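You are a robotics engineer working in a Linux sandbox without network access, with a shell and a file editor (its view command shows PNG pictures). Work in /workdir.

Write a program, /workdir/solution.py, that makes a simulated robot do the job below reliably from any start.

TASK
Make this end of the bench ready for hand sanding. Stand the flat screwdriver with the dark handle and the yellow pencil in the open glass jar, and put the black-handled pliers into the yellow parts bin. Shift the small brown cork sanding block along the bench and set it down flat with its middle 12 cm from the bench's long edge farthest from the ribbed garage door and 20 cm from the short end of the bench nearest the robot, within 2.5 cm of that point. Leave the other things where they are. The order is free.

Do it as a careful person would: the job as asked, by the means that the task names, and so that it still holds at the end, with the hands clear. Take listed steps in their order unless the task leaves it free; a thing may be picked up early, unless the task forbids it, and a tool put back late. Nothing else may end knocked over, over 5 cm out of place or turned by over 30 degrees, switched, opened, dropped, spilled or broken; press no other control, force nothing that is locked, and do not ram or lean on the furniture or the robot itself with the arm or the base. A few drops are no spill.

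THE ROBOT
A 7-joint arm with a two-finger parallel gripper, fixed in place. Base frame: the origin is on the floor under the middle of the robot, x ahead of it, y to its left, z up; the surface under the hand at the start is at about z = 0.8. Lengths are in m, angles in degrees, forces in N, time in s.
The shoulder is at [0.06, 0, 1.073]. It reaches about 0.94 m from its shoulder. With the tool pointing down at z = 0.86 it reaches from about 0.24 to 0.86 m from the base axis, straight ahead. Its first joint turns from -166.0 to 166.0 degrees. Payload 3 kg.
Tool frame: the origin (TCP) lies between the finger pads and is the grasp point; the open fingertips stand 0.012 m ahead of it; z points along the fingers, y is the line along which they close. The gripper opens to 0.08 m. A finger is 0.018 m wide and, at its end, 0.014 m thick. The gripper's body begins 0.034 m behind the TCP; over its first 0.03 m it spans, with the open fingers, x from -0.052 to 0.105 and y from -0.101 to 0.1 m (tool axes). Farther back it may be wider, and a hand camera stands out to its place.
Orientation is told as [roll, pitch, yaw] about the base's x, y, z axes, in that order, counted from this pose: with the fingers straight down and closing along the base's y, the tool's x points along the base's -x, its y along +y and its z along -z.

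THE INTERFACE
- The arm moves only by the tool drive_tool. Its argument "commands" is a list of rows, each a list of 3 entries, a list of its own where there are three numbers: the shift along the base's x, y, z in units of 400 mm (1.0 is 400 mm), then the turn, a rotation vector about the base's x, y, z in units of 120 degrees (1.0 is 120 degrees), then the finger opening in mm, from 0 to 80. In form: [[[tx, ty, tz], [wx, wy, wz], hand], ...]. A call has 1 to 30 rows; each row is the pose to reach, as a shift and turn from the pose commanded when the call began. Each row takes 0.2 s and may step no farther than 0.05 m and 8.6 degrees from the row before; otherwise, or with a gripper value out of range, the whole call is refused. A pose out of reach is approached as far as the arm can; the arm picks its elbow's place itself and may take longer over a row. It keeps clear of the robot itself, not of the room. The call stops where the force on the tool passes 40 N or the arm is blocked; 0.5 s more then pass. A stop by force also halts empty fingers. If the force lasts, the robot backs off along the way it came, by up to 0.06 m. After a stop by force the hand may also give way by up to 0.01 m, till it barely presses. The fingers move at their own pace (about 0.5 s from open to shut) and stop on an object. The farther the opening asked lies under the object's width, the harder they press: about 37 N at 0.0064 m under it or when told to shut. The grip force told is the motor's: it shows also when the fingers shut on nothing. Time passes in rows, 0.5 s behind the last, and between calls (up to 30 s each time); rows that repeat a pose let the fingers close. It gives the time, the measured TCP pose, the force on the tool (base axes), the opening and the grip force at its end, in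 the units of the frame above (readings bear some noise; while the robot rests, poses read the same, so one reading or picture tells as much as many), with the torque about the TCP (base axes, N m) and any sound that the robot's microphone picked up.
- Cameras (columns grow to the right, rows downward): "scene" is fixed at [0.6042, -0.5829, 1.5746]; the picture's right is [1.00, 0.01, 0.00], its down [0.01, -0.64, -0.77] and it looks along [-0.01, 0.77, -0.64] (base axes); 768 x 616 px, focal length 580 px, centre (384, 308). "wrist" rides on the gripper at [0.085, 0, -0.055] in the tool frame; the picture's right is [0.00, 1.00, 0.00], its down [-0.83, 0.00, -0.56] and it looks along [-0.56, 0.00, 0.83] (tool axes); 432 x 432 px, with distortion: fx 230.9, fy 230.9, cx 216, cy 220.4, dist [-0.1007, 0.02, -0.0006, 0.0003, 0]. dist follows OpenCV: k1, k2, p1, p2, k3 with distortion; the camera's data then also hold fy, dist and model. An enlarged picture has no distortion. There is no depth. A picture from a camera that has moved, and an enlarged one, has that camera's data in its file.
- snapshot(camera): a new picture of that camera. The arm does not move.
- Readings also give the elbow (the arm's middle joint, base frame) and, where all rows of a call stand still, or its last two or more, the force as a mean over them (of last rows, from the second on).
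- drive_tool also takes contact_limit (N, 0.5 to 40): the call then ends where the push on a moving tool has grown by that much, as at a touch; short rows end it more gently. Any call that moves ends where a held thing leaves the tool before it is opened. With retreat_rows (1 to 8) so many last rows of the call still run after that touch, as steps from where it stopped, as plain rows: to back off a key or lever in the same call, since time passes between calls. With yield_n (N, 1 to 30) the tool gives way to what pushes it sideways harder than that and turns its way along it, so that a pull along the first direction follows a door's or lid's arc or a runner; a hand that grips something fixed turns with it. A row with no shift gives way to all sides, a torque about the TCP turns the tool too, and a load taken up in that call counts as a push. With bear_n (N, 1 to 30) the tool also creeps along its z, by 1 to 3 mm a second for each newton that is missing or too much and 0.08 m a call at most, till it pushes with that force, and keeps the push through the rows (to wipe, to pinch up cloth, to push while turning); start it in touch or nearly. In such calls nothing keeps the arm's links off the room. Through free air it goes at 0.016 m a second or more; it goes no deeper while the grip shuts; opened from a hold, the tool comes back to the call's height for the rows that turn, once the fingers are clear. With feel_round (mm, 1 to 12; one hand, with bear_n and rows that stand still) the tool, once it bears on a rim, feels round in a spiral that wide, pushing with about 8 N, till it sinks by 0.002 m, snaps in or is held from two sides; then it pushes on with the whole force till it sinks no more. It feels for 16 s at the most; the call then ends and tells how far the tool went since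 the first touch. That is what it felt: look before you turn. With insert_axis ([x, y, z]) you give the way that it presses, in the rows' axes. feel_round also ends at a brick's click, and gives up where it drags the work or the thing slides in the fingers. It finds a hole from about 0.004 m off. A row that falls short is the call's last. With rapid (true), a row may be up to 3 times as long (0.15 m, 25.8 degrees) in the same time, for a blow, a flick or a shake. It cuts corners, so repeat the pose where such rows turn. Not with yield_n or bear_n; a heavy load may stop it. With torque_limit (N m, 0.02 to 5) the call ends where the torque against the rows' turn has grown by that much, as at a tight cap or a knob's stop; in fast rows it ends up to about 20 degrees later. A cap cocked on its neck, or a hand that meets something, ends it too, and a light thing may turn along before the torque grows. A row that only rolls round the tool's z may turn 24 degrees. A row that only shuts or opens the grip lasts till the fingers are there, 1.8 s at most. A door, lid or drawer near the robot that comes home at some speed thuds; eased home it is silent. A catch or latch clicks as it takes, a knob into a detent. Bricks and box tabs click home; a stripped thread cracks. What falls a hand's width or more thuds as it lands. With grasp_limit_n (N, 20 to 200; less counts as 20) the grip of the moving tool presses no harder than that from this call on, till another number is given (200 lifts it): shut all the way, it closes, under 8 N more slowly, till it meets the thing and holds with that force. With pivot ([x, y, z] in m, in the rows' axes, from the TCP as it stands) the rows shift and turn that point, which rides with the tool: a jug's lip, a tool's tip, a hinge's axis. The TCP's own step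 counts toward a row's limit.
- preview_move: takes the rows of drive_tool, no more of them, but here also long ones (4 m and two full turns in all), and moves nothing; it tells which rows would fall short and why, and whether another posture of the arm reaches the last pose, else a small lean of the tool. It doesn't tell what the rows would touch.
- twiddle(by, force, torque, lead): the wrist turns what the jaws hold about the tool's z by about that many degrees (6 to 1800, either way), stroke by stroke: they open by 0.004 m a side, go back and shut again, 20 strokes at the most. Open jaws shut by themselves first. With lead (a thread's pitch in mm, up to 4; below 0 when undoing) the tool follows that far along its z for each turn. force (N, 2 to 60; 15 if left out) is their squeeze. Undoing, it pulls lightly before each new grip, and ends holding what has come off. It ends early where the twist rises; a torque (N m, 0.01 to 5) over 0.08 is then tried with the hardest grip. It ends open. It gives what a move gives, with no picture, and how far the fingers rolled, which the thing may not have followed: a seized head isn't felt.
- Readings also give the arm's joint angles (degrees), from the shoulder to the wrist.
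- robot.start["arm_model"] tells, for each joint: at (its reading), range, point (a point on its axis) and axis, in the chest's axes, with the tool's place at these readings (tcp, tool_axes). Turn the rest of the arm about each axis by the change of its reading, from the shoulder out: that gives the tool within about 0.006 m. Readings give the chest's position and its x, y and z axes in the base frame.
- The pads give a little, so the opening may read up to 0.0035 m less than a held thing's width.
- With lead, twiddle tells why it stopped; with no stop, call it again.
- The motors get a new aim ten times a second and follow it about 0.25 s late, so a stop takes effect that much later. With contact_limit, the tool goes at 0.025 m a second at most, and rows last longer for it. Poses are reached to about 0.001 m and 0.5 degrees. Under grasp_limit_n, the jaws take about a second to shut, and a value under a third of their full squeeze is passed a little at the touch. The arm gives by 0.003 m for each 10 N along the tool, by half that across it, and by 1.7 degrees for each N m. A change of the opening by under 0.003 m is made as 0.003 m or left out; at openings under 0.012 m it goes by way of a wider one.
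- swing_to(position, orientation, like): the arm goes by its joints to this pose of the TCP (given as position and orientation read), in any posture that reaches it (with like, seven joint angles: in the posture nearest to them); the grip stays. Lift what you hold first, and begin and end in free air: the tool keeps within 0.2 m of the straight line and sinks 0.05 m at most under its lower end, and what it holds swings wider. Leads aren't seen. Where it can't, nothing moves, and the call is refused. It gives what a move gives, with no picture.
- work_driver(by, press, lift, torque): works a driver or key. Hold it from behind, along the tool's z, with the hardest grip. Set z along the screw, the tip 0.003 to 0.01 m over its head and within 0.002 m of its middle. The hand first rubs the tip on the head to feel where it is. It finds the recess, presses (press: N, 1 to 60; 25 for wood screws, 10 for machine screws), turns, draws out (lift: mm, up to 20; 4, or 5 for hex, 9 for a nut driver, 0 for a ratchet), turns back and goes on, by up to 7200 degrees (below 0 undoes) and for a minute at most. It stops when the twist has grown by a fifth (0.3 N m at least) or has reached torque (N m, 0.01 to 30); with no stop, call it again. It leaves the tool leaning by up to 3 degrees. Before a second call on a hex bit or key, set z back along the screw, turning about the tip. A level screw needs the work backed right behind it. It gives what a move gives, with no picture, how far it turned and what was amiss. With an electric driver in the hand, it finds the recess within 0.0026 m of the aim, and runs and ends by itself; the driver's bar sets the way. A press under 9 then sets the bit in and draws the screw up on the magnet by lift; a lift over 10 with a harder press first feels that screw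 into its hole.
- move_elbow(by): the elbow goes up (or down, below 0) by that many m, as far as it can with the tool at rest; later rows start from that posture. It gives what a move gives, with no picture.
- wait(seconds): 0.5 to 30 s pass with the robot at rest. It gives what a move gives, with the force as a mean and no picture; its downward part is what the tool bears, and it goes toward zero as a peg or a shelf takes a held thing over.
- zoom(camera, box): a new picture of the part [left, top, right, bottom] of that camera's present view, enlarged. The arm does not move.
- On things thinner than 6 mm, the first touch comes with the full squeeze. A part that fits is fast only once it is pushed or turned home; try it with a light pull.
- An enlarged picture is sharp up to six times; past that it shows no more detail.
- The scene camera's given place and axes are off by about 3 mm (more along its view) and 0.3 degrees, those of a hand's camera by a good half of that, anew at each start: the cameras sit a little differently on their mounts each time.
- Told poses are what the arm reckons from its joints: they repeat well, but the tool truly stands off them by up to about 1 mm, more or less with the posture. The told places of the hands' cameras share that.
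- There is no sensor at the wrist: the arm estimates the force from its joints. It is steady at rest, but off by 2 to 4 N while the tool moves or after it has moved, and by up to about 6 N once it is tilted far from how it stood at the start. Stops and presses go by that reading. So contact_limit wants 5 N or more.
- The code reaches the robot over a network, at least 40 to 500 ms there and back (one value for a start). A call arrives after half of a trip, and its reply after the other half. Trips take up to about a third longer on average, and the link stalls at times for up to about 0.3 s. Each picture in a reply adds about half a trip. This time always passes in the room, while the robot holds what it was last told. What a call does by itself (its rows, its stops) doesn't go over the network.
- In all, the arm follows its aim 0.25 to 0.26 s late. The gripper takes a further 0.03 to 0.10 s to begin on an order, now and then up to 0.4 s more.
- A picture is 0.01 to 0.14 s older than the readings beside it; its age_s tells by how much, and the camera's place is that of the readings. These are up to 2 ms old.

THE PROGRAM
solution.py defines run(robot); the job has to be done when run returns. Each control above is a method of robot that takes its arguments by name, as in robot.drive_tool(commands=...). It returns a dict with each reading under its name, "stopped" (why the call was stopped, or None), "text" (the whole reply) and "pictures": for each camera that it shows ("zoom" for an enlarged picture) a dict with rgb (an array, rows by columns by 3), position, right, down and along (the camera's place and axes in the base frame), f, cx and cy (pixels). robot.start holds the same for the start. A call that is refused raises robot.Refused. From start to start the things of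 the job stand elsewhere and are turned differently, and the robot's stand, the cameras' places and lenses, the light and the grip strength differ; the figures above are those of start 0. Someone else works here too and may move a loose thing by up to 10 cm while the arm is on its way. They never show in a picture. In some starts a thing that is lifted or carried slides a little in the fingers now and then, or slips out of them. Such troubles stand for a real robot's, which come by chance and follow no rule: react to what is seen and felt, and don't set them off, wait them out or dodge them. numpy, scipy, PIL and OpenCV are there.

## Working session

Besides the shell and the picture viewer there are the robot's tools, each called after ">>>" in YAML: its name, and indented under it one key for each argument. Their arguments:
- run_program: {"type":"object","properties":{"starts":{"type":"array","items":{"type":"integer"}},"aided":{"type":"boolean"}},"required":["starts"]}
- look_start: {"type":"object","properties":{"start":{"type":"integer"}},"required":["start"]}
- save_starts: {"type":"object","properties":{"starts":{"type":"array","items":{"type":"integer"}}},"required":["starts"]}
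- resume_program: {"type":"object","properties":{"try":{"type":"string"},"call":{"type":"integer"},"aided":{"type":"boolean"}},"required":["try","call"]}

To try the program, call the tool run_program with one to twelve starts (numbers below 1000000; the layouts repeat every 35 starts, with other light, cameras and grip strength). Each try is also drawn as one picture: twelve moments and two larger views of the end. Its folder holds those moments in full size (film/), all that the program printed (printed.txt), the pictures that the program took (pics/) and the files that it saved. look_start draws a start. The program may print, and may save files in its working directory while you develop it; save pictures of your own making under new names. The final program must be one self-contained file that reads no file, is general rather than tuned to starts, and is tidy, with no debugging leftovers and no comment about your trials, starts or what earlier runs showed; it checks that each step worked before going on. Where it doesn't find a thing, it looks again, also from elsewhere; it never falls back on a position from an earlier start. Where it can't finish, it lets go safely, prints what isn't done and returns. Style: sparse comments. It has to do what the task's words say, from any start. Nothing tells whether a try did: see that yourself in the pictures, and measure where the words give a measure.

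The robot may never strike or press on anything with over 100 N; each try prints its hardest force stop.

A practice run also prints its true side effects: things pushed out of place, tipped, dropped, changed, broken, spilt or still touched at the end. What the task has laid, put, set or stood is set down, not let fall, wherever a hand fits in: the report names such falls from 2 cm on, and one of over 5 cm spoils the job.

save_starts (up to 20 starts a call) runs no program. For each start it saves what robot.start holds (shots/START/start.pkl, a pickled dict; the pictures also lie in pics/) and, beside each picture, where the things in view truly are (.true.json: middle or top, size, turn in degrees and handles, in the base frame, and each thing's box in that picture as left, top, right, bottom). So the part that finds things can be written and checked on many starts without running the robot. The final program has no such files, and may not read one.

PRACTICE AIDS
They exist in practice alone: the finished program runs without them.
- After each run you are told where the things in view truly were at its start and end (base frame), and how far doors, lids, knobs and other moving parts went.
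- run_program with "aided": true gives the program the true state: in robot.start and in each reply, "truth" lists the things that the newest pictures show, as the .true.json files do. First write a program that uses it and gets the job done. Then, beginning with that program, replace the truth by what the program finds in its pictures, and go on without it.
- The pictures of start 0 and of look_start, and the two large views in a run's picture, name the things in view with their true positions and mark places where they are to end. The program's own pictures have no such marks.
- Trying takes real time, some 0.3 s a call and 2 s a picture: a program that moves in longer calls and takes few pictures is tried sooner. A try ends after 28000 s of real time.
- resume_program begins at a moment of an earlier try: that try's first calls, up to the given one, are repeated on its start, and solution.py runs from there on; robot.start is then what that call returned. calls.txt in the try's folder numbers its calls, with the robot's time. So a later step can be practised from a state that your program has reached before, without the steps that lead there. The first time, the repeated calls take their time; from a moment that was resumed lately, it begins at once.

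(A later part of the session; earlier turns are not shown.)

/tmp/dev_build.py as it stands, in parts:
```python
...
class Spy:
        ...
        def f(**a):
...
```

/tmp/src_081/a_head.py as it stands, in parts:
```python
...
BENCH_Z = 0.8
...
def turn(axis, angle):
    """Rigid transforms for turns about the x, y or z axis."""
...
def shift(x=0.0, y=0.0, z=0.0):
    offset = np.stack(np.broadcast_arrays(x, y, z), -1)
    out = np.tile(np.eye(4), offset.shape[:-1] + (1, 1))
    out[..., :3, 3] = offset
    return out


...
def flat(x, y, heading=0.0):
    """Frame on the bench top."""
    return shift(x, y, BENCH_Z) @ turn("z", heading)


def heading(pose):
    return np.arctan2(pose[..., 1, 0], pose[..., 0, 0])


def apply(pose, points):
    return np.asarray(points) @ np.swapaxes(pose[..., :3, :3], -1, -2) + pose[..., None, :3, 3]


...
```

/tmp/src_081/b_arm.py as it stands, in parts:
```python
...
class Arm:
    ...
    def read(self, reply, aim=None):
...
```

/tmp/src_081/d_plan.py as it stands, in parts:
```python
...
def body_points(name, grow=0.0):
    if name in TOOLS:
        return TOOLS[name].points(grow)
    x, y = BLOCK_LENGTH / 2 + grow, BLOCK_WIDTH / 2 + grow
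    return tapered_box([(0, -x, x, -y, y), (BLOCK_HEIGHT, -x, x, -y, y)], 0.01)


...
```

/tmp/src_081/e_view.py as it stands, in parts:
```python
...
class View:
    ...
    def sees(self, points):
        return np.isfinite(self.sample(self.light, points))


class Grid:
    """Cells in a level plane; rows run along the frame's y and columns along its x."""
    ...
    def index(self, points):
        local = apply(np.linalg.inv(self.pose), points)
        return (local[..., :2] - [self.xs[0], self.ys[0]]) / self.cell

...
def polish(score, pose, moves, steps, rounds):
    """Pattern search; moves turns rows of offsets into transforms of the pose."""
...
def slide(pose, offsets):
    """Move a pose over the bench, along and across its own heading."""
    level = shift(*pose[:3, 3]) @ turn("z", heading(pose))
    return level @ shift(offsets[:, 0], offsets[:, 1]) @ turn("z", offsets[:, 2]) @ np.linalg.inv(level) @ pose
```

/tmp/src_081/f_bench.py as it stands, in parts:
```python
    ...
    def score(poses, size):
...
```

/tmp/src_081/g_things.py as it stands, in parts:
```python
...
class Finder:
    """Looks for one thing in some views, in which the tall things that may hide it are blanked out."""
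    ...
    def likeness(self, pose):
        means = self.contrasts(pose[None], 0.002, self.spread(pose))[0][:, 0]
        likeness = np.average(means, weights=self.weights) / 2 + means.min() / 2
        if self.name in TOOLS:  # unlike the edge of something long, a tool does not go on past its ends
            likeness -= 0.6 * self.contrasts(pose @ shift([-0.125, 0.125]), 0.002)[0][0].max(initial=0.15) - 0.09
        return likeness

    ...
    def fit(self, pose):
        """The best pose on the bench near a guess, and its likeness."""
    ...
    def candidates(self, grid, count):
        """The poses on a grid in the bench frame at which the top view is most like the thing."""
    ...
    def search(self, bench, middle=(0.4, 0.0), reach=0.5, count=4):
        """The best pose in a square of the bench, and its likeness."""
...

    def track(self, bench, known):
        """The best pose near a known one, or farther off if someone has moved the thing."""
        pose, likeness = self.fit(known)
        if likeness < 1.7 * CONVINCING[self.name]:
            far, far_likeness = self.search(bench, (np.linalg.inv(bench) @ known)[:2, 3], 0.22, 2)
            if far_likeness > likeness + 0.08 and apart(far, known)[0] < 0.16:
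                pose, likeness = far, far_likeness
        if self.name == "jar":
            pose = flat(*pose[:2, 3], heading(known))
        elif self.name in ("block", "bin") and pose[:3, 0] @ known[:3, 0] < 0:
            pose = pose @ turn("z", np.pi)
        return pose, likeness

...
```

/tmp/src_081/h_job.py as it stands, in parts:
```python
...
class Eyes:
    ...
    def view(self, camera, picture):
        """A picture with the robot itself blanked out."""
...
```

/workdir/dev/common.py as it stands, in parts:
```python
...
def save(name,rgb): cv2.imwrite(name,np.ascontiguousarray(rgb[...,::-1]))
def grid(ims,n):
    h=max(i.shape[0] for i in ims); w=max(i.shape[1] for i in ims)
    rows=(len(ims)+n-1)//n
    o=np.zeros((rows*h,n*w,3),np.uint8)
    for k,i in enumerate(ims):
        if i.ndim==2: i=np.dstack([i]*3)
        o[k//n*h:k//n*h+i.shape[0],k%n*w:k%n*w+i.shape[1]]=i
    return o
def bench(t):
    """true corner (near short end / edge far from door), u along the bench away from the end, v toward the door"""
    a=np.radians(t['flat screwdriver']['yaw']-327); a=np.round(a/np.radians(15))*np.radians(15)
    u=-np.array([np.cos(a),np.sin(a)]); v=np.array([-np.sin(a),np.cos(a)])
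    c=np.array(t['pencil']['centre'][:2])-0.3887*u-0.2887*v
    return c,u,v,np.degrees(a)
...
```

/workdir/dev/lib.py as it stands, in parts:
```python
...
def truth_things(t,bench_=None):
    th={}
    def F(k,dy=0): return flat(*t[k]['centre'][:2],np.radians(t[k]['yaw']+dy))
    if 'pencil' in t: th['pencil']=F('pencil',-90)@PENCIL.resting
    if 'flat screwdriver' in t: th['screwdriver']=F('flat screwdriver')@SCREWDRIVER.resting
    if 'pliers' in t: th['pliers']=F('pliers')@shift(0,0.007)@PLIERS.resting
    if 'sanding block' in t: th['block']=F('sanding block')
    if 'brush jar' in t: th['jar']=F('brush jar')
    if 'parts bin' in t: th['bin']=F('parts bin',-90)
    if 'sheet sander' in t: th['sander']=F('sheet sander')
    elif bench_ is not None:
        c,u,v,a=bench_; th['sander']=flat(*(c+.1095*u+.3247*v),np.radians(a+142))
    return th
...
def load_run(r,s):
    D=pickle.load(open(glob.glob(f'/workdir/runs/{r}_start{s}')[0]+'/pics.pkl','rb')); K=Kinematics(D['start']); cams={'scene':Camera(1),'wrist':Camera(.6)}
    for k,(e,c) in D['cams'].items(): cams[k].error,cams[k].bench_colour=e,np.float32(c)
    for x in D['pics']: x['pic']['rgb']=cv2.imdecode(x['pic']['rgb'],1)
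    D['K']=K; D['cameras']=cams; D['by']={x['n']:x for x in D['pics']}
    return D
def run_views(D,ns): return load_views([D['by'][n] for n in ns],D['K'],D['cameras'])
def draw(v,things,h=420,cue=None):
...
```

View /workdir/v.png

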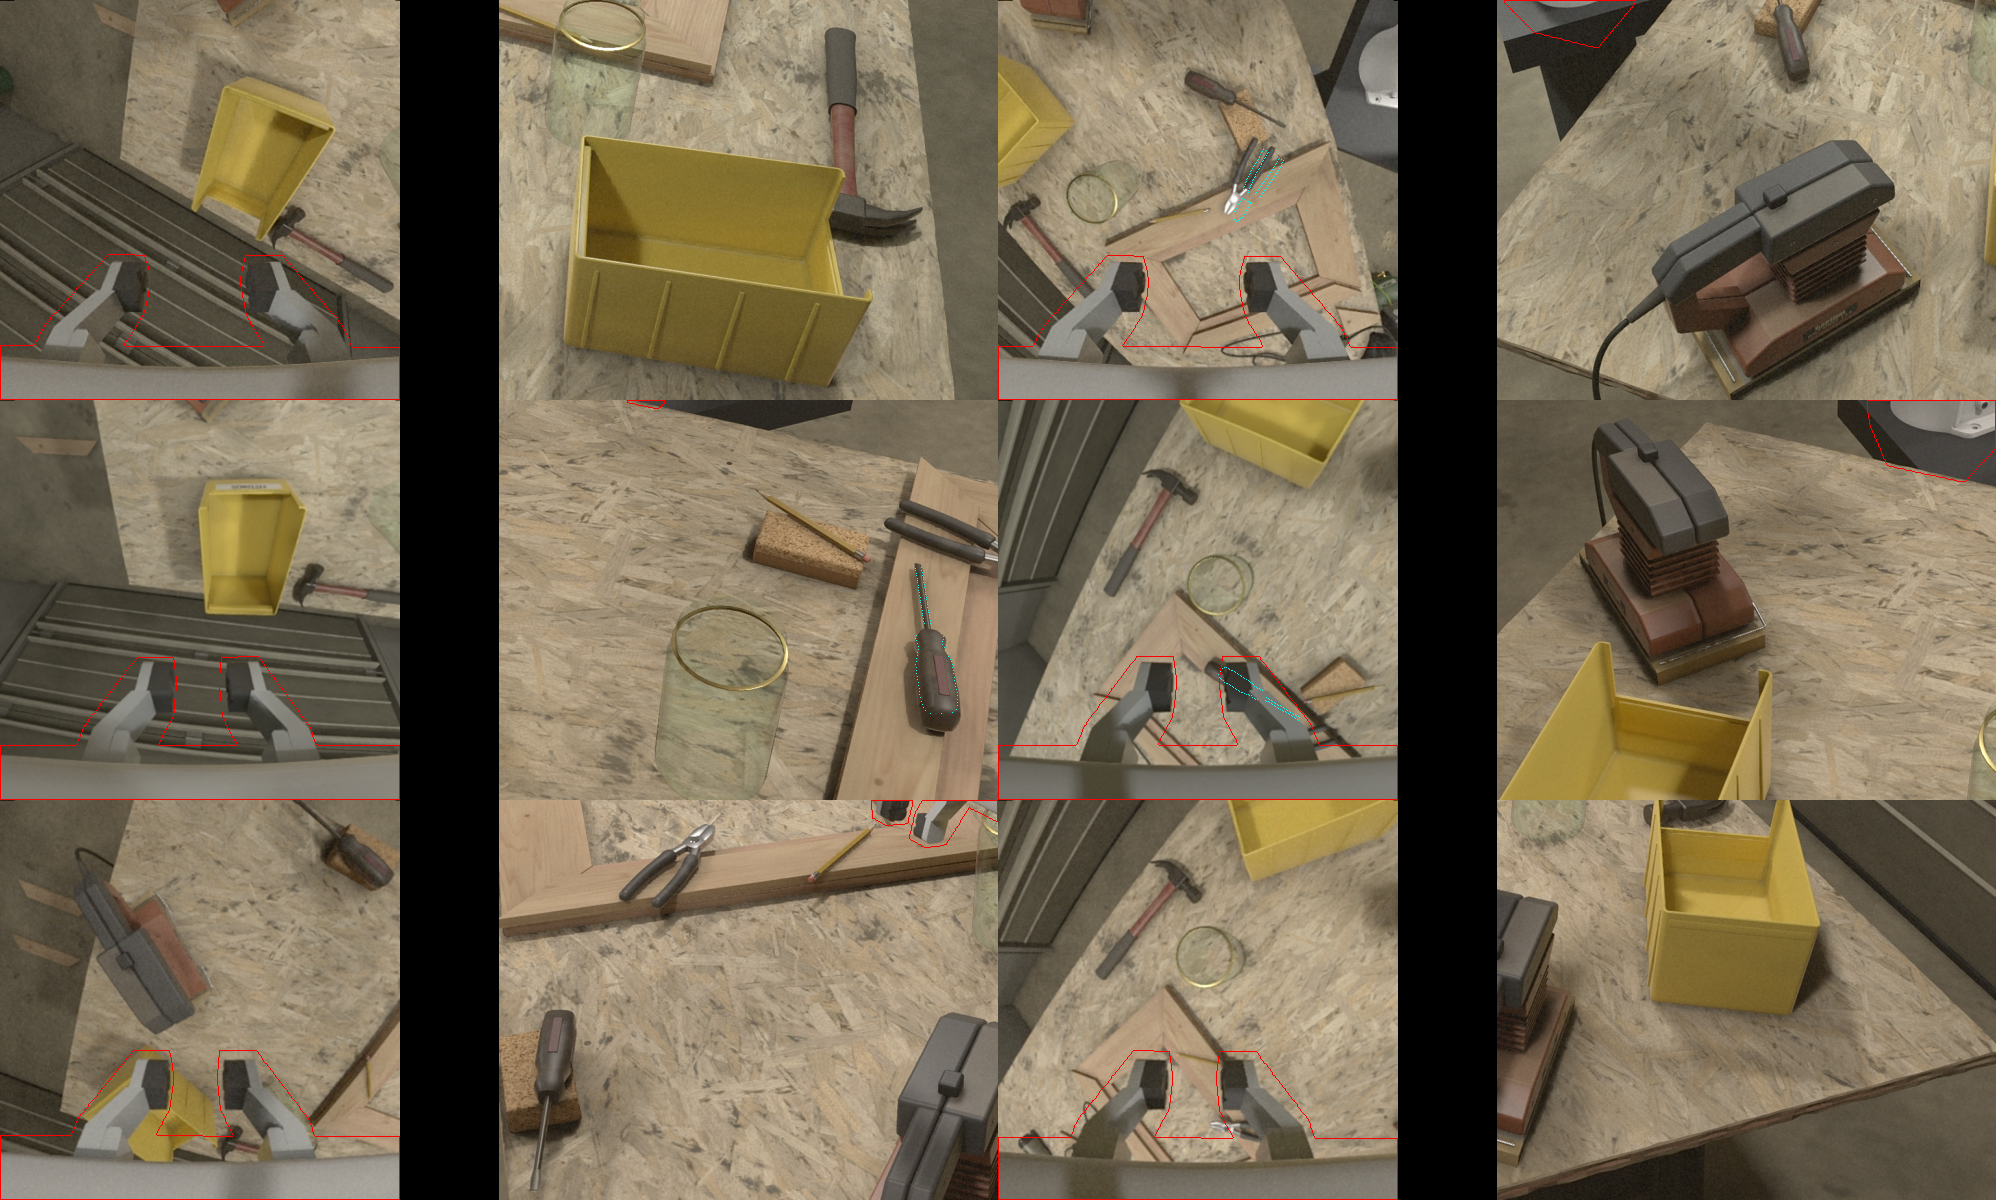

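```bash
cd /workdir/dev && cat > prop1.py <<'E'
from lib import *
import sys,time
TN={'pencil':'pencil','screwdriver':'flat screwdriver','pliers':'pliers'}
def tip(pose, offsets):
    return shift(z=offsets[:, 3]) @ slide(pose, offsets) @ turn("y", offsets[:, 4])
def fit_propped(self,pose):
    pose=polish(self.score,pose,tip,(0.001,0.001,0.01,0.001,0.015),(6,3,1.5,0.7))
    return pose,self.likeness(pose)
def search_propped(self,bench,middle):
    xs,ys=np.add.outer(middle,(-.2,.2)); out=[]
    for h in (0.008,0.03):
        for g in self.candidates(Grid(bench@shift(z=h),xs,ys,0.002),3):
            out.append(fit_propped(self,g))
    return out
mode=sys.argv[1]
for s in map(int,sys.argv[2:]):
    D=load_run('082',s); P=D['pics']; t=P[-1]['truth']; b=D['bench']
    for name,k in TN.items():
        c=np.array(t[k]['centre'])
        if c[2]<.7: continue
        for tour in (P[-16:-8],P[-8:]):
            ns=[x['n'] for x in tour]
            if mode=='look':
                ns+=[x['n'] for x in P[:-16] if np.linalg.norm(np.subtract(x['truth'].get(k,{}).get('centre',[9,9,9]),c))<.003 and np.linalg.norm(x['pose'][:2,3]-c[:2])<.1 and not x['held']][-2:]
            V=run_views(D,ns); others={n:p for n,p in P[-1]['things'].items() if n!='block'}
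            F=Finder(name,V,others); mid=(np.linalg.inv(b)@flat(*c[:2]))[:2,3]+.05
            t0=time.time(); fp,fl=F.search(b,mid,.2); t1=time.time(); out=search_propped(F,b,mid); t2=time.time()
            p,l=max(out,key=lambda f:f[1])
            print(s,name[:3],len(ns),'true z',c[2],'tilt',t[k]['tilt'],'| flat',((fp[:3,3]-c)*1000).round(),f'{fl:.2f} | free',((p[:3,3]-c)*1000).round(),f'pitch {np.degrees(np.arcsin(-p[2,0])):.0f} {l:.2f}',np.round([o[1] for o in out],2),f'{t1-t0:.0f}s {t2-t1:.0f}s',flush=True)
E
(python prop1.py look 199 200 201 204 > /tmp/a.txt & python prop1.py look 202 203 205 > /tmp/b.txt; wait); cat /tmp/a.txt /tmp/b.txt
```

```text
199 pen 10 true z 0.83 tilt 90 | flat [-29.  20. -26.] 0.38 | free [-0. -1. -0.] pitch 0 0.62 [0.37 0.26 0.1  0.62 0.41 0.41] 1s 2s
199 pen 10 true z 0.83 tilt 90 | flat [-29.  21. -26.] 0.38 | free [-0. -1. -0.] pitch 0 0.59 [0.37 0.37 0.27 0.59 0.27 0.35] 1s 2s
199 scr 10 true z 0.847 tilt 19 | flat [-38.  17. -34.] 0.42 | free [ 2.  1. -2.] pitch -15 0.57 [0.43 0.17 0.08 0.57 0.45 0.14] 2s 5s
199 scr 10 true z 0.847 tilt 19 | flat [-39.  17. -34.] 0.29 | free [2. 0. 1.] pitch -17 0.57 [0.28 0.1  0.11 0.57 0.13 0.11] 2s 5s
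199 pli 10 true z 0.834 tilt 2 | flat [-43.  20. -26.] 0.40 | free [-8. -0.  1.] pitch 1 0.60 [0.36 0.12 0.04 0.6  0.18 0.1 ] 8s 6s
199 pli 10 true z 0.834 tilt 2 | flat [-42.  20. -26.] 0.33 | free [-8. -0.  1.] pitch 1 0.63 [0.35 0.06 0.13 0.63 0.18 0.1 ] 13s 6s
200 pen 10 true z 0.834 tilt 90 | flat [ 27.  33. -30.] 0.26 | free [ 0. -2.  2.] pitch 1 0.42 [0.29 0.28 0.23 0.42 0.2  0.19] 1s 2s
200 pen 10 true z 0.834 tilt 90 | flat [ 27.  33. -30.] 0.26 | free [ 1. -0.  3.] pitch 3 0.41 [0.27 0.21 0.26 0.41 0.19 0.22] 1s 2s
200 scr 10 true z 0.839 tilt 3 | flat [-27. -23. -26.] 0.33 | free [0. 0. 3.] pitch 2 0.58 [0.29 0.58 0.18 0.57 0.23 0.2 ] 2s 5s
200 scr 10 true z 0.839 tilt 3 | flat [-27. -22. -26.] 0.44 | free [2. 3. 4.] pitch 0 0.61 [0.59 0.29 0.2  0.61 0.25 0.19] 2s 6s
200 pli 10 true z 0.834 tilt 1 | flat [-38. -29. -26.] 0.21 | free [-7. -5.  2.] pitch -3 0.50 [0.49 0.15 0.11 0.5  0.21 0.49] 13s 6s
200 pli 10 true z 0.834 tilt 1 | flat [-15. -51. -26.] 0.23 | free [-7. -5.  1.] pitch -1 0.46 [0.23 0.11 0.13 0.46 0.19 0.14] 15s 6s
201 pen 10 true z 0.804 tilt 90 | flat [-1. -1. -0.] 0.82 | free [-0. -2.  0.] pitch 1 0.84 [0.84 0.25 0.25 0.31 0.83 0.35] 0s 3s
201 pen 10 true z 0.804 tilt 90 | flat [-1. -1. -0.] 0.79 | free [ 0. -1.  0.] pitch 1 0.80 [0.8  0.29 0.27 0.22 0.36 0.17] 0s 2s
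201 scr 8 true z 0.813 tilt 3 | flat [-1. -0. -0.] 0.46 | free [-0. -1.  2.] pitch 3 0.49 [0.43 0.17 0.14 0.37 0.04 0.49] 2s 5s
201 scr 8 true z 0.813 tilt 3 | flat [-2. -2. -0.] 0.48 | free [-1. -1.  1.] pitch 2 0.49 [0.49 0.13 0.15 0.3  0.08 0.12] 2s 5s
201 pli 10 true z 0.834 tilt 1 | flat [ -8.  21. -26.] 0.25 | free [ 6. -5.  0.] pitch -2 0.68 [0.68 0.04 0.13 0.68 0.13 0.08] 13s 5s
201 pli 10 true z 0.834 tilt 1 | flat [-11.  18. -26.] 0.28 | free [ 7. -4.  1.] pitch -3 0.64 [0.64 0.04 0.17 0.64 0.17 0.1 ] 12s 5s
204 pen 10 true z 0.804 tilt 90 | flat [-0.  1. -0.] 0.79 | free [-1.  0.  1.] pitch 1 0.83 [0.83 0.79 0.79 0.15 0.8  0.21] 0s 2s
204 pen 10 true z 0.804 tilt 90 | flat [-1.  1. -0.] 0.79 | free [-1.  0.  1.] pitch 0 0.81 [0.81 0.36 0.35 0.2  0.81 0.32] 0s 2s
204 scr 8 true z 0.813 tilt 3 | flat [-0.  2. -0.] 0.40 | free [ 1.  0. -3.] pitch -2 0.40 [0.4  0.16 0.23 0.36 0.16 0.22] 2s 5s
204 scr 8 true z 0.813 tilt 3 | flat [-0.  1. -0.] 0.44 | free [-0.  0.  1.] pitch 3 0.44 [0.44 0.1  0.27 0.26 0.24 0.11] 1s 5s
204 pli 10 true z 0.838 tilt 1 | flat [  2.  40. -30.] 0.21 | free [-6.  6.  3.] pitch -2 0.71 [0.71 0.16 0.7  0.7  0.12 0.18] 10s 6s
204 pli 10 true z 0.838 tilt 1 | flat [ -1.  42. -30.] 0.27 | free [-5.  7.  3.] pitch -2 0.71 [0.71 0.18 0.17 0.71 0.71 0.12] 11s 7s
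202 scr 10 true z 0.826 tilt 7 | flat [-15.  10. -13.] 0.24 | free [-74.   7.  -9.] pitch 16 0.34 [0.22 0.31 0.2  0.34 0.25 0.14] 2s 6s
202 scr 10 true z 0.826 tilt 7 | flat [-15.  10. -13.] 0.26 | free [-52.   5.   2.] pitch 16 0.31 [0.23 0.27 0.2  0.31 0.27 0.2 ] 2s 5s
202 pli 8 true z 0.808 tilt 1 | flat [-5.  8. -1.] 0.43 | free [-5.  9.  2.] pitch -2 0.44 [0.38 0.12 0.06 0.44 0.14 0.13] 5s 6s
202 pli 8 true z 0.808 tilt 1 | flat [-5.  8. -1.] 0.43 | free [-4.  9.  2.] pitch -2 0.47 [0.47 0.18 0.09 0.47 0.15 0.09] 4s 6s
203 pen 10 true z 0.829 tilt 90 | flat [-22.  43. -25.] 0.28 | free [1. 2. 2.] pitch -1 0.67 [0.32 0.19 0.19 0.67 0.33 0.25] 1s 2s
203 pen 10 true z 0.829 tilt 90 | flat [-21.  48. -25.] 0.38 | free [1. 2. 2.] pitch 0 0.70 [0.7  0.22 0.21 0.7  0.4  0.22] 1s 2s
203 scr 10 true z 0.843 tilt 5 | flat [-19.  13. -30.] 0.20 | free [ 1. -1.  4.] pitch 6 0.50 [0.5  0.45 0.12 0.49 0.49 0.14] 2s 6s
203 scr 10 true z 0.843 tilt 5 | flat [-27.  25. -30.] 0.19 | free [ 0. -0.  3.] pitch 6 0.46 [0.22 0.45 0.14 0.46 0.45 0.15] 2s 5s
203 pli 10 true z 0.834 tilt 1 | flat [-38.  32. -26.] 0.29 | free [-8. -2.  3.] pitch -2 0.60 [0.59 0.11 0.06 0.6  0.2  0.24] 6s 5s
203 pli 10 true z 0.834 tilt 1 | flat [-39.  42. -26.] 0.35 | free [-8. -1.  3.] pitch -2 0.61 [0.61 0.12 0.05 0.6  0.2  0.26] 6s 6s
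205 scr 10 true z 0.839 tilt 90 | flat [  6.  24. -26.] 0.23 | free [-1. -2.  1.] pitch 2 0.56 [0.55 0.16 0.15 0.56 0.17 0.17] 2s 5s
205 scr 10 true z 0.839 tilt 90 | flat [  5.  24. -26.] 0.30 | free [-2. -2.  2.] pitch 3 0.53 [0.33 0.15 0.15 0.53 0.16 0.16] 2s 6s
205 pli 10 true z 0.834 tilt 1 | flat [-36.  86. -26.] 0.19 | free [1. 8. 0.] pitch -3 0.60 [0.6  0.17 0.19 0.6  0.18 0.18] 11s 6s
205 pli 10 true z 0.834 tilt 1 | flat [ 11.  26. -26.] 0.28 | free [1. 8. 0.] pitch -3 0.57 [0.57 0.18 0.19 0.57 0.17 0.19] 15s 6s
```

```bash
cd /workdir/dev && cat > prop2.py <<'E'
from lib import *
D=load_run('082',202); P=D['pics']; t=P[-1]['truth']; k='flat screwdriver'; c=np.array(t[k]['centre']); print(t[k])
ns=[x['n'] for x in P[:-16] if np.linalg.norm(np.subtract(x['truth'].get(k,{}).get('centre',[9,9,9]),c))<.003 and not x['held']][-2:]+[x['n'] for x in P[-8:]]
p=shift(*c)@turn('z',np.radians(t[k]['yaw']))@turn('y',np.radians(7))
V=run_views(D,ns)
save('/workdir/v.png',grid([draw(v,{'screwdriver':p},400) for v in V if v.sees(c[None])[0]],4))
E
python prop2.py
```

```text
{'name': 'flat screwdriver', 'centre': [0.319, 0.868, 0.826], 'size': [0.215, 0.032, 0.032], 'yaw': 37.0, 'tilt': 7, 'foot_top_z': [0.797, 0.855]}
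```

View /workdir/v.png

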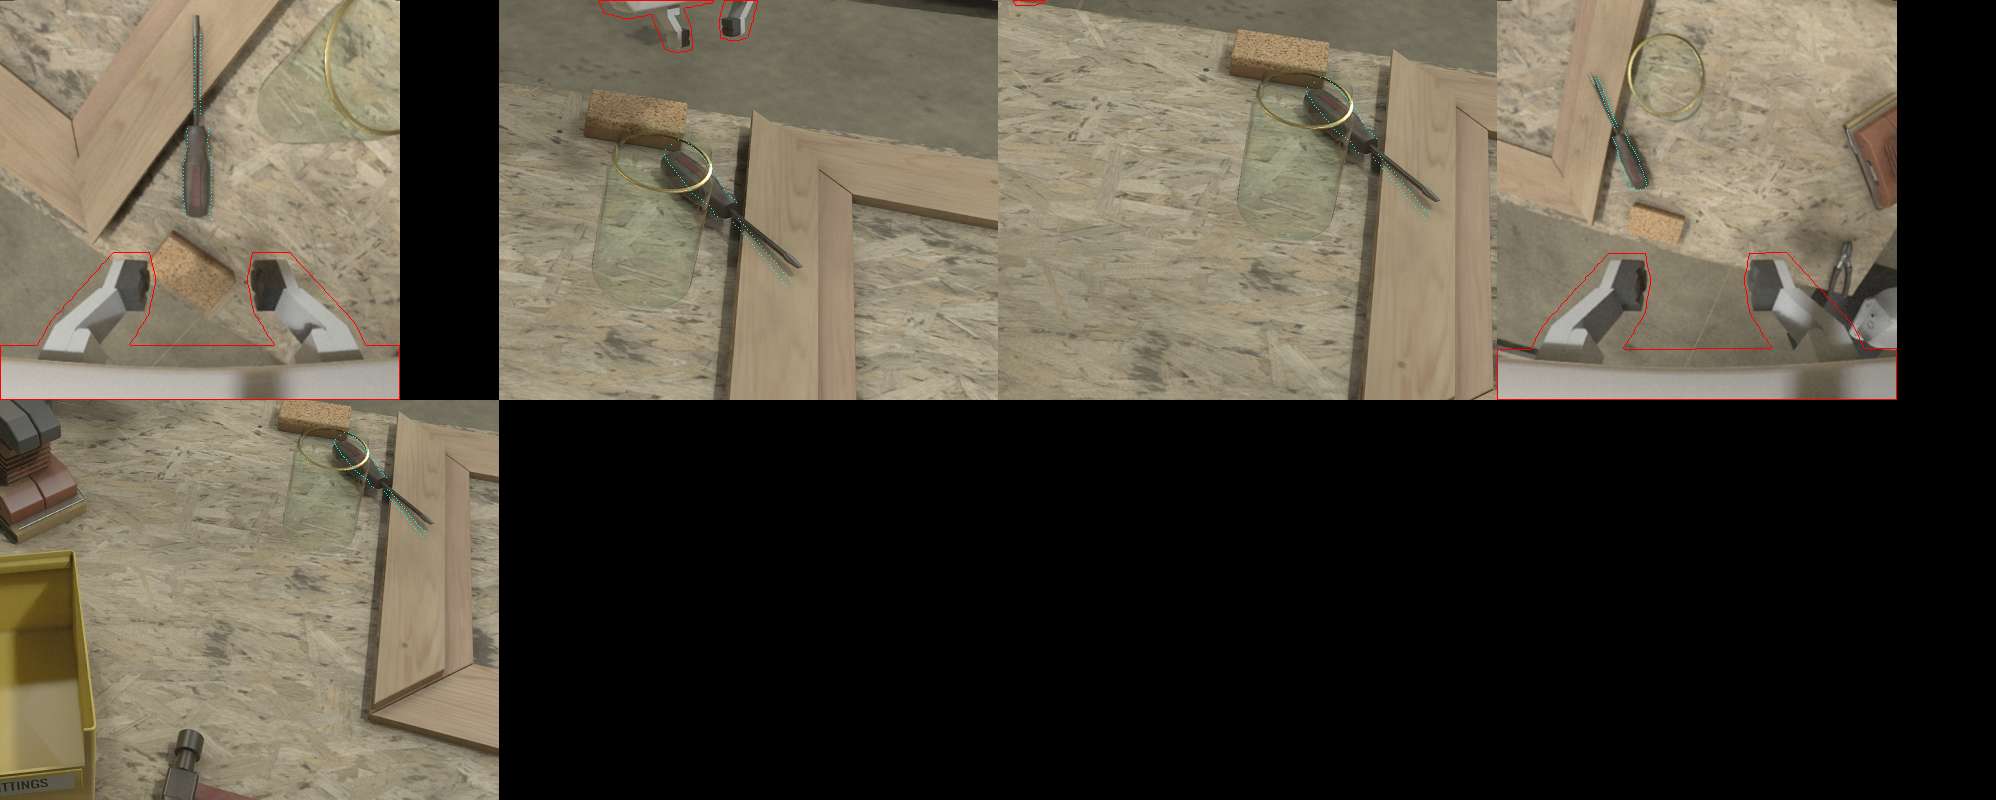

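```bash
cd /workdir && for r in 023 028 030 047 064 070 071 074 076 081; do cat runs/${r}_start*/printed.txt; done | sed 's/^[a-z]*: //' | cut -c1-80 | sort | uniq -c | sort -rn; grep -l "Not done" runs/0{23,28,30,47,64,70,71,74,76,81}_start*/printed.txt; grep -l "block slipped" runs/*/printed.txt | wc -l;  grep -h "LANDED" -B12 runs/*/log.txt | grep -A12 "DROP block" | grep LANDED | sort | uniq -c; ls dev
```

```text
     31 the pliers slipped out of the fingers
     24 could not make out the garage door
      8 lost sight of the jar
      8 found no way to bring the block to its place
      7 the screwdriver slipped out of the fingers
      5 the pencil slipped out of the fingers
      5 cannot see the screwdriver in the jar
      4 the block slipped out of the fingers
      4 found no way into the bin with this hold
      3 the screwdriver slid in the fingers, which calls for a fresh grip
      3 the pliers slid in the fingers, which calls for a fresh grip
      3 found no way to bring the pliers into the bin
      3 could not get the fingers round the screwdriver
      2 found no way to draw the block into the open
      2 Not done: the screwdriver.
      2 Not done: the pliers.
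      2 Not done: the pencil.
      2 Not done: the block.
      1 the pliers met something on its way down
      1 the pliers did not go down into the bin
      1 the pliers cannot be brought into the bin as it is held
      1 could not get the fingers round the pliers
      1 cannot see the pliers in the bin
      1 cannot see the pencil in the jar
runs/030_start135/printed.txt
runs/071_start219/printed.txt
runs/074_start231/printed.txt
runs/076_start246/printed.txt
runs/081_start269/printed.txt
26
      1 == LANDED z0.015t0
     21 == LANDED z0.815t0
      1 == LANDED z0.831t90
a.png
b.png
blk.py
c.png
chk.py
collect.py
common.py
cork.py
cork2.py
cork3.py
exp1.py
exp2.py
exp_prop.py
exp_station.py
h_job_old.py
inh.py
jarlow.py
jarlow2.py
jarlow3.py
lg.py
lib.py
m0.png
m1.png
m2.png
m3.png
m4.png
midhold.py
midhold2.py
mk_held.py
mkrel.py
mon.sh
o0.txt
o1.txt
p219.py
p231.py
pl.py
prop0.py
prop1.py
prop2.py
rel.py
rel_a.txt
rel_b.txt
rel_c.txt
rel_d.txt
rel_e.txt
slides.py
slipstat.py
slipstat2.py
spy.py
sum.py
t_121.py
t_87.py
t_96.py
t_after.py
t_b.py
t_blind.py
t_blind2.py
t_blk.py
t_bm.py
t_bm1.py
t_bm2.py
t_bm3.py
t_c.py
t_caught.py
t_cl.py
t_col.py
t_conf.py
t_conf2.py
t_crop.py
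t_crop2.py
t_d.py
t_dec.py
t_door.py
t_door2.py
t_drop.py
t_ds.py
t_foot.py
t_held.py
t_ih.py
t_ih2.py
t_ik.py
t_in.py
t_la.py
t_lean.py
t_links.py
t_mem.py
t_n2.py
t_n3.py
t_n4.py
t_n5.py
t_n6.py
t_nudge.py
t_o.py
t_open.py
t_open2.py
t_p.py
t_plan.py
t_pole.py
t_q.py
t_r.py
t_ref.py
t_rf.py
t_roll.py
t_s.py
t_slip.py
t_slope.py
t_sv.py
t_touch.py
t_turn.py
t_tw.py
t_x.py
v_held.py
vw.py
```

```bash
cd /workdir && python - <<'E'
import re
p='src/e_view.py'; s=open(p).read()
s=s.rstrip('\n')+'''


def prop(pose, offsets):
    """Slide a pose, lift it and tip it."""
    return shift(z=offsets[:, 3]) @ slide(pose, offsets) @ turn("y", offsets[:, 4])
'''
open(p,'w').write(s)
p='src/g_things.py'; s=open(p).read()
s=s.replace('''    def track(self, bench, known):
''','''    def search_propped(self, bench, middle, reach):
        """As search, for a tool that may lie on or against something low; the freer fit has to be plainly better."""
        xs, ys = np.add.outer(middle, (-reach, reach))
        steps = (0.001, 0.001, 0.01, 0.001, 0.015)
        poses = np.array([polish(self.score, guess @ turn("y", pitch), prop, steps, (5, 2.5))
                          for height in (0.012, 0.03) for pitch in (-0.2, 0, 0.2)
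                          for guess in self.candidates(Grid(bench @ shift(z=height), xs, ys, 0.002), 3)])
        heights = apply(poses, body_points(self.name))[..., 2] - BENCH_Z
        poses = poses[(heights.min(1) > -0.006) & (heights.max(1) < 0.11)]
        fits = [self.fit(polish(self.score, pose, prop, steps, (1.5, 0.7)))
                for pose in sorted(poses, key=self.likeness)[-3:]]
        pose, likeness = max(fits, key=lambda found: found[1], default=(None, 0))
        return pose, likeness - 0.07

    def track(self, bench, known):
''')
open(p,'w').write(s)
E
cd dev; python - <<'E'
s=open('prop1.py').read()
a=s.index('def tip'); b=s.index('mode=')
s=s[:a]+s[b:]
s=s.replace("out=search_propped(F,b,mid)","out=[F.search_propped(b,mid,.2)]")
open('prop1.py','w').write(s)
E
(python prop1.py look 199 200 201 204 > /tmp/a.txt & python prop1.py look 202 203 205 > /tmp/b.txt; wait); cat /tmp/a.txt /tmp/b.txt
```

```text
199 pen 10 true z 0.83 tilt 90 | flat [-29.  20. -26.] 0.38 | free [ 0. -1.  0.] pitch -0 0.57 [0.57] 1s 5s
199 pen 10 true z 0.83 tilt 90 | flat [-29.  21. -26.] 0.38 | free [ 0. -1.  0.] pitch -0 0.51 [0.51] 1s 5s
199 scr 10 true z 0.847 tilt 19 | flat [-38.  17. -34.] 0.42 | free [3. 0. 1.] pitch -17 0.51 [0.51] 2s 13s
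199 scr 10 true z 0.847 tilt 19 | flat [-39.  17. -34.] 0.29 | free [ 3. -0.  1.] pitch -17 0.51 [0.51] 2s 13s
199 pli 10 true z 0.834 tilt 2 | flat [-43.  20. -26.] 0.40 | free [-8.  0.  2.] pitch 1 0.54 [0.54] 8s 14s
199 pli 10 true z 0.834 tilt 2 | flat [-42.  20. -26.] 0.33 | free [-8. -0.  2.] pitch 1 0.57 [0.57] 12s 15s
200 pen 10 true z 0.834 tilt 90 | flat [ 27.  33. -30.] 0.26 | free [ 0. -2.  2.] pitch 1 0.35 [0.35] 1s 5s
200 pen 10 true z 0.834 tilt 90 | flat [ 27.  33. -30.] 0.26 | free [ 0. -2.  2.] pitch 1 0.35 [0.35] 1s 5s
200 scr 10 true z 0.839 tilt 3 | flat [-27. -23. -26.] 0.33 | free [-0. -0.  3.] pitch 2 0.50 [0.5] 2s 13s
200 scr 10 true z 0.839 tilt 3 | flat [-27. -22. -26.] 0.44 | free [-1. -1.  3.] pitch 2 0.53 [0.53] 1s 12s
200 pli 10 true z 0.834 tilt 1 | flat [-38. -29. -26.] 0.21 | free [-6. -6.  2.] pitch -2 0.43 [0.43] 13s 18s
200 pli 10 true z 0.834 tilt 1 | flat [-15. -51. -26.] 0.23 | free [-6. -4.  1.] pitch -2 0.40 [0.4] 14s 18s
201 pen 10 true z 0.804 tilt 90 | flat [-1. -1. -0.] 0.82 | free [ 1. -2.  1.] pitch 1 0.78 [0.78] 0s 5s
201 pen 10 true z 0.804 tilt 90 | flat [-1. -1. -0.] 0.79 | free [ 1. -2.  1.] pitch 1 0.74 [0.74] 0s 5s
201 scr 8 true z 0.813 tilt 3 | flat [-1. -0. -0.] 0.46 | free [-0. -2.  1.] pitch 3 0.42 [0.42] 1s 12s
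201 scr 8 true z 0.813 tilt 3 | flat [-2. -2. -0.] 0.48 | free [-0. -1.  1.] pitch 3 0.42 [0.42] 1s 12s
201 pli 10 true z 0.834 tilt 1 | flat [ -8.  21. -26.] 0.25 | free [ 6. -5.  0.] pitch -2 0.61 [0.61] 13s 15s
201 pli 10 true z 0.834 tilt 1 | flat [-11.  18. -26.] 0.28 | free [ 7. -3.  1.] pitch -3 0.58 [0.58] 12s 14s
204 pen 10 true z 0.804 tilt 90 | flat [-0.  1. -0.] 0.79 | free [-0.  0.  1.] pitch 1 0.74 [0.74] 0s 6s
204 pen 10 true z 0.804 tilt 90 | flat [-1.  1. -0.] 0.79 | free [-1.  0.  1.] pitch 1 0.73 [0.73] 0s 5s
204 scr 8 true z 0.813 tilt 3 | flat [-0.  2. -0.] 0.40 | free [0. 0. 2.] pitch 3 0.38 [0.38] 2s 12s
204 scr 8 true z 0.813 tilt 3 | flat [-0.  1. -0.] 0.44 | free [-0.  1. -0.] pitch 3 0.37 [0.37] 1s 12s
204 pli 10 true z 0.838 tilt 1 | flat [  2.  40. -30.] 0.21 | free [-6.  6.  2.] pitch -1 0.66 [0.66] 10s 15s
204 pli 10 true z 0.838 tilt 1 | flat [ -1.  42. -30.] 0.27 | free [-5.  6.  3.] pitch -3 0.65 [0.65] 11s 15s
202 scr 10 true z 0.826 tilt 7 | flat [-15.  10. -13.] 0.24 | free [-46.   3.  20.] pitch 15 0.22 [0.22] 2s 14s
202 scr 10 true z 0.826 tilt 7 | flat [-15.  10. -13.] 0.26 | free [-16.   0.  37.] pitch 12 0.21 [0.21] 2s 14s
202 pli 8 true z 0.808 tilt 1 | flat [-5.  8. -1.] 0.43 | free [-4.  9.  2.] pitch -2 0.37 [0.37] 5s 17s
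202 pli 8 true z 0.808 tilt 1 | flat [-5.  8. -1.] 0.43 | free [-4.  9.  2.] pitch -2 0.40 [0.4] 4s 16s
203 pen 10 true z 0.829 tilt 90 | flat [-22.  43. -25.] 0.28 | free [1. 2. 2.] pitch 0 0.60 [0.6] 1s 5s
203 pen 10 true z 0.829 tilt 90 | flat [-21.  48. -25.] 0.38 | free [1. 2. 2.] pitch 1 0.64 [0.64] 1s 5s
203 scr 10 true z 0.843 tilt 5 | flat [-19.  13. -30.] 0.20 | free [ 1. -1.  3.] pitch 5 0.42 [0.42] 2s 13s
203 scr 10 true z 0.843 tilt 5 | flat [-27.  25. -30.] 0.19 | free [ 0. -0.  3.] pitch 5 0.40 [0.4] 2s 13s
203 pli 10 true z 0.834 tilt 1 | flat [-38.  32. -26.] 0.29 | free [-8. -2.  3.] pitch -2 0.53 [0.53] 5s 14s
203 pli 10 true z 0.834 tilt 1 | flat [-39.  42. -26.] 0.35 | free [-8. -2.  3.] pitch -2 0.54 [0.54] 6s 15s
205 scr 10 true z 0.839 tilt 90 | flat [  6.  24. -26.] 0.23 | free [ 1. -1.  1.] pitch 2 0.49 [0.49] 2s 13s
205 scr 10 true z 0.839 tilt 90 | flat [  5.  24. -26.] 0.30 | free [-1. -2.  1.] pitch 3 0.48 [0.48] 2s 13s
205 pli 10 true z 0.834 tilt 1 | flat [-36.  86. -26.] 0.19 | free [1. 8. 0.] pitch -2 0.53 [0.53] 12s 15s
205 pli 10 true z 0.834 tilt 1 | flat [ 11.  26. -26.] 0.28 | free [1. 8. 1.] pitch -2 0.50 [0.5] 14s 14s
```

```bash
cd /workdir/dev && cat > prop3.py <<'E'
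from lib import *
D=load_run('082',202); P=D['pics']; t=P[-1]['truth']; k='flat screwdriver'; c=np.array(t[k]['centre']); b=D['bench']
ns=[x['n'] for x in P[:-16] if np.linalg.norm(np.subtract(x['truth'].get(k,{}).get('centre',[9,9,9]),c))<.003 and not x['held']][-2:]+[x['n'] for x in P[-8:]]
p=shift(*c)@turn('z',np.radians(t[k]['yaw']))@turn('y',np.radians(-7))
V=run_views(D,ns); F=Finder('screwdriver',V,{})
steps=(0.001, 0.001, 0.01, 0.001, 0.015)
f=lambda p:(((p[:3,3]-c)*1000).round(),round(np.degrees(heading(p))),round(np.degrees(np.arcsin(-p[2,0]))),round(F.likeness(p),2),F.score(p[None],2).round(2))
print(f(p)); q=polish(F.score,p,prop,steps,(1.5,.7)); print(f(q),(apply(q,body_points('screwdriver'))[:,2].min()))
mid=(np.linalg.inv(b)@flat(*c[:2]))[:2,3]+.05; xs,ys=np.add.outer(mid,(-.2,.2))
for h in (0,.012,.03):
    for g in F.candidates(Grid(b@shift(z=h),xs,ys,.002),3):
        print(h,f(g),[f(polish(F.score,g@turn('y',a),prop,steps,(5,2.5))) for a in (-.2,)])
E
python prop3.py
```

```text
(array([0., 0., 0.]), 37, -7, np.float64(0.18), array([0.26]))
(array([-2.,  0.,  3.]), 37, -5, np.float64(0.34), array([0.43])) 0.8059164002975486
0 (array([-84.,   8., -13.]), 174, 3, np.float64(0.2), array([0.18])) [(array([-57.,   5.,   9.]), 172, 11, np.float64(0.29), array([0.25]))]
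0 (array([ 48.,   4., -13.]), 2, 3, np.float64(0.2), array([0.17])) [(array([ 48.,   4., -16.]), 3, 9, np.float64(0.23), array([0.2]))]
0 (array([ 46.,   4., -13.]), 174, 3, np.float64(0.18), array([0.17])) [(array([ 44.,   7., -23.]), 175, -8, np.float64(0.15), array([0.18]))]
0.012 (array([56.,  2., -1.]), 2, 3, np.float64(0.2), array([0.18])) [(array([46.,  2.,  6.]), 2, -6, np.float64(0.26), array([0.23]))]
0.012 (array([-66.,   6.,  -1.]), 174, 3, np.float64(0.2), array([0.18])) [(array([-61.,   6.,   6.]), 172, 11, np.float64(0.28), array([0.25]))]
0.012 (array([52.,  2., -1.]), 174, 3, np.float64(0.17), array([0.16])) [(array([42.,  0., 26.]), 177, -23, np.float64(0.18), array([0.2]))]
0.03 (array([-46.,   4.,  17.]), 174, 3, np.float64(0.18), array([0.17])) [(array([-26.,   2.,  29.]), 172, 13, np.float64(0.29), array([0.26]))]
0.03 (array([68., -0., 17.]), 2, 3, np.float64(0.21), array([0.18])) [(array([63., -0., 19.]), 2, -11, np.float64(0.26), array([0.23]))]
0.03 (array([-26.,   6.,  17.]), -2, 3, np.float64(0.07), array([0.09])) [(array([-23.,  11., -21.]), -4, -8, np.float64(0.16), array([0.21]))]
```

```bash
cd /workdir && python - <<'E'
p='src/g_things.py'; s=open(p).read()
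a=s.index('    def search_propped'); b=s.index('    def track(')
s=s[:a]+'''    def search_propped(self, bench, middle, reach):
        """As search, for a tool that may lie on or against something low; the freer fit has to be plainly better."""
        xs, ys = np.add.outer(middle, (-reach, reach))
        from_hand = Finder(self.name, [view for view in self.views if view.distortion is not None], {})
        guesses = [guess @ turn("y", pitch) for finder, height in ((from_hand, 0.012), (self, 0.012), (self, 0.03))
                   for guess in finder.candidates(Grid(bench @ shift(z=height), xs, ys, 0.002), 3)
                   for pitch in (-0.15, 0.15)]
        steps = (0.001, 0.001, 0.01, 0.001, 0.015)
        poses = np.array([polish(self.score, guess, prop, steps, (4, 2)) for guess in guesses])
        heights = apply(poses, body_points(self.name))[..., 2] - BENCH_Z
        poses = sorted(poses[(heights.min(1) > -0.006) & (heights.max(1) < 0.11)], key=self.likeness)[-3:]
        fits = [self.fit(polish(self.score, pose, prop, steps, (1.2, 0.6))) for pose in poses]
        pose, likeness = max(fits, key=lambda found: found[1], default=(None, 0))
        return pose, likeness - 0.06

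'''+s[b:]
open(p,'w').write(s)
E
cd dev; (python prop1.py look 199 200 201 204 > /tmp/a.txt & python prop1.py look 202 203 205 > /tmp/b.txt; wait); cat /tmp/a.txt /tmp/b.txt | cut -c1-130
```

```text
199 pen 10 true z 0.83 tilt 90 | flat [-29.  20. -26.] 0.38 | free [ 0. -1. -0.] pitch 0 0.56 [0.56] 1s 4s
199 pen 10 true z 0.83 tilt 90 | flat [-29.  21. -26.] 0.38 | free [ 0. -1.  0.] pitch -0 0.53 [0.53] 1s 5s
199 scr 10 true z 0.847 tilt 19 | flat [-38.  17. -34.] 0.42 | free [ 4. -0.  1.] pitch -17 0.52 [0.52] 2s 10s
199 scr 10 true z 0.847 tilt 19 | flat [-39.  17. -34.] 0.29 | free [3. 0. 1.] pitch -17 0.52 [0.52] 2s 10s
199 pli 10 true z 0.834 tilt 2 | flat [-43.  20. -26.] 0.40 | free [-8.  0.  2.] pitch 1 0.55 [0.55] 8s 13s
199 pli 10 true z 0.834 tilt 2 | flat [-42.  20. -26.] 0.33 | free [-8.  0.  2.] pitch 1 0.57 [0.57] 13s 13s
200 pen 10 true z 0.834 tilt 90 | flat [ 27.  33. -30.] 0.26 | free [ 1. -0.  3.] pitch 3 0.35 [0.35] 1s 5s
200 pen 10 true z 0.834 tilt 90 | flat [ 27.  33. -30.] 0.26 | free [1. 0. 3.] pitch 2 0.34 [0.34] 1s 5s
200 scr 10 true z 0.839 tilt 3 | flat [-27. -23. -26.] 0.33 | free [0. 0. 4.] pitch 2 0.52 [0.52] 3s 11s
200 scr 10 true z 0.839 tilt 3 | flat [-27. -22. -26.] 0.44 | free [0. 0. 3.] pitch 2 0.55 [0.55] 2s 10s
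200 pli 10 true z 0.834 tilt 1 | flat [-38. -29. -26.] 0.21 | free [-7. -5.  2.] pitch -3 0.44 [0.44] 13s 17s
200 pli 10 true z 0.834 tilt 1 | flat [-15. -51. -26.] 0.23 | free [-7. -5.  1.] pitch -1 0.40 [0.4] 15s 16s
201 pen 10 true z 0.804 tilt 90 | flat [-1. -1. -0.] 0.82 | free [ 1. -2.  1.] pitch 2 0.78 [0.78] 0s 5s
201 pen 10 true z 0.804 tilt 90 | flat [-1. -1. -0.] 0.79 | free [ 1. -2.  2.] pitch 2 0.75 [0.75] 0s 5s
201 scr 8 true z 0.813 tilt 3 | flat [-1. -0. -0.] 0.46 | free [-0. -1.  1.] pitch 3 0.43 [0.43] 2s 9s
201 scr 8 true z 0.813 tilt 3 | flat [-2. -2. -0.] 0.48 | free [-0. -1.  1.] pitch 2 0.43 [0.43] 2s 8s
201 pli 10 true z 0.834 tilt 1 | flat [ -8.  21. -26.] 0.25 | free [ 6. -5.  0.] pitch -2 0.63 [0.63] 14s 13s
201 pli 10 true z 0.834 tilt 1 | flat [-11.  18. -26.] 0.28 | free [ 7. -3.  1.] pitch -3 0.59 [0.59] 13s 14s
204 pen 10 true z 0.804 tilt 90 | flat [-0.  1. -0.] 0.79 | free [-1.  0.  1.] pitch 1 0.76 [0.76] 0s 5s
204 pen 10 true z 0.804 tilt 90 | flat [-1.  1. -0.] 0.79 | free [-1. -1.  2.] pitch 1 0.74 [0.74] 1s 5s
204 scr 8 true z 0.813 tilt 3 | flat [-0.  2. -0.] 0.40 | free [0. 0. 2.] pitch 3 0.39 [0.39] 2s 10s
204 scr 8 true z 0.813 tilt 3 | flat [-0.  1. -0.] 0.44 | free [0. 1. 1.] pitch 3 0.38 [0.38] 2s 10s
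204 pli 10 true z 0.838 tilt 1 | flat [  2.  40. -30.] 0.21 | free [-5.  6.  4.] pitch -3 0.64 [0.64] 12s 15s
204 pli 10 true z 0.838 tilt 1 | flat [ -1.  42. -30.] 0.27 | free [-5.  7.  3.] pitch -3 0.65 [0.65] 12s 15s
202 scr 10 true z 0.826 tilt 7 | flat [-15.  10. -13.] 0.24 | free [-2.  0.  2.] pitch -6 0.29 [0.29] 2s 10s
202 scr 10 true z 0.826 tilt 7 | flat [-15.  10. -13.] 0.26 | free [-2.  1.  3.] pitch -6 0.29 [0.29] 2s 10s
202 pli 8 true z 0.808 tilt 1 | flat [-5.  8. -1.] 0.43 | free [-5.  8.  1.] pitch -2 0.38 [0.38] 5s 15s
202 pli 8 true z 0.808 tilt 1 | flat [-5.  8. -1.] 0.43 | free [-4.  9.  3.] pitch -2 0.41 [0.41] 4s 14s
203 pen 10 true z 0.829 tilt 90 | flat [-22.  43. -25.] 0.28 | free [1. 2. 2.] pitch 1 0.62 [0.62] 1s 4s
203 pen 10 true z 0.829 tilt 90 | flat [-21.  48. -25.] 0.38 | free [1. 2. 2.] pitch 0 0.65 [0.65] 1s 5s
203 scr 10 true z 0.843 tilt 5 | flat [-19.  13. -30.] 0.20 | free [-0.  1.  3.] pitch 5 0.43 [0.43] 2s 11s
203 scr 10 true z 0.843 tilt 5 | flat [-27.  25. -30.] 0.19 | free [-0.  1.  4.] pitch 4 0.39 [0.39] 2s 11s
203 pli 10 true z 0.834 tilt 1 | flat [-38.  32. -26.] 0.29 | free [-8. -2.  3.] pitch -2 0.54 [0.54] 6s 13s
203 pli 10 true z 0.834 tilt 1 | flat [-39.  42. -26.] 0.35 | free [-8. -2.  3.] pitch -2 0.55 [0.55] 6s 13s
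205 scr 10 true z 0.839 tilt 90 | flat [  6.  24. -26.] 0.23 | free [-2. -2.  2.] pitch 3 0.49 [0.49] 2s 10s
205 scr 10 true z 0.839 tilt 90 | flat [  5.  24. -26.] 0.30 | free [ 1. -1.  1.] pitch 3 0.48 [0.48] 2s 10s
205 pli 10 true z 0.834 tilt 1 | flat [-36.  86. -26.] 0.19 | free [1. 8. 1.] pitch -2 0.54 [0.54] 12s 14s
205 pli 10 true z 0.834 tilt 1 | flat [ 11.  26. -26.] 0.28 | free [1. 8. 1.] pitch -2 0.51 [0.51] 15s 13s
```

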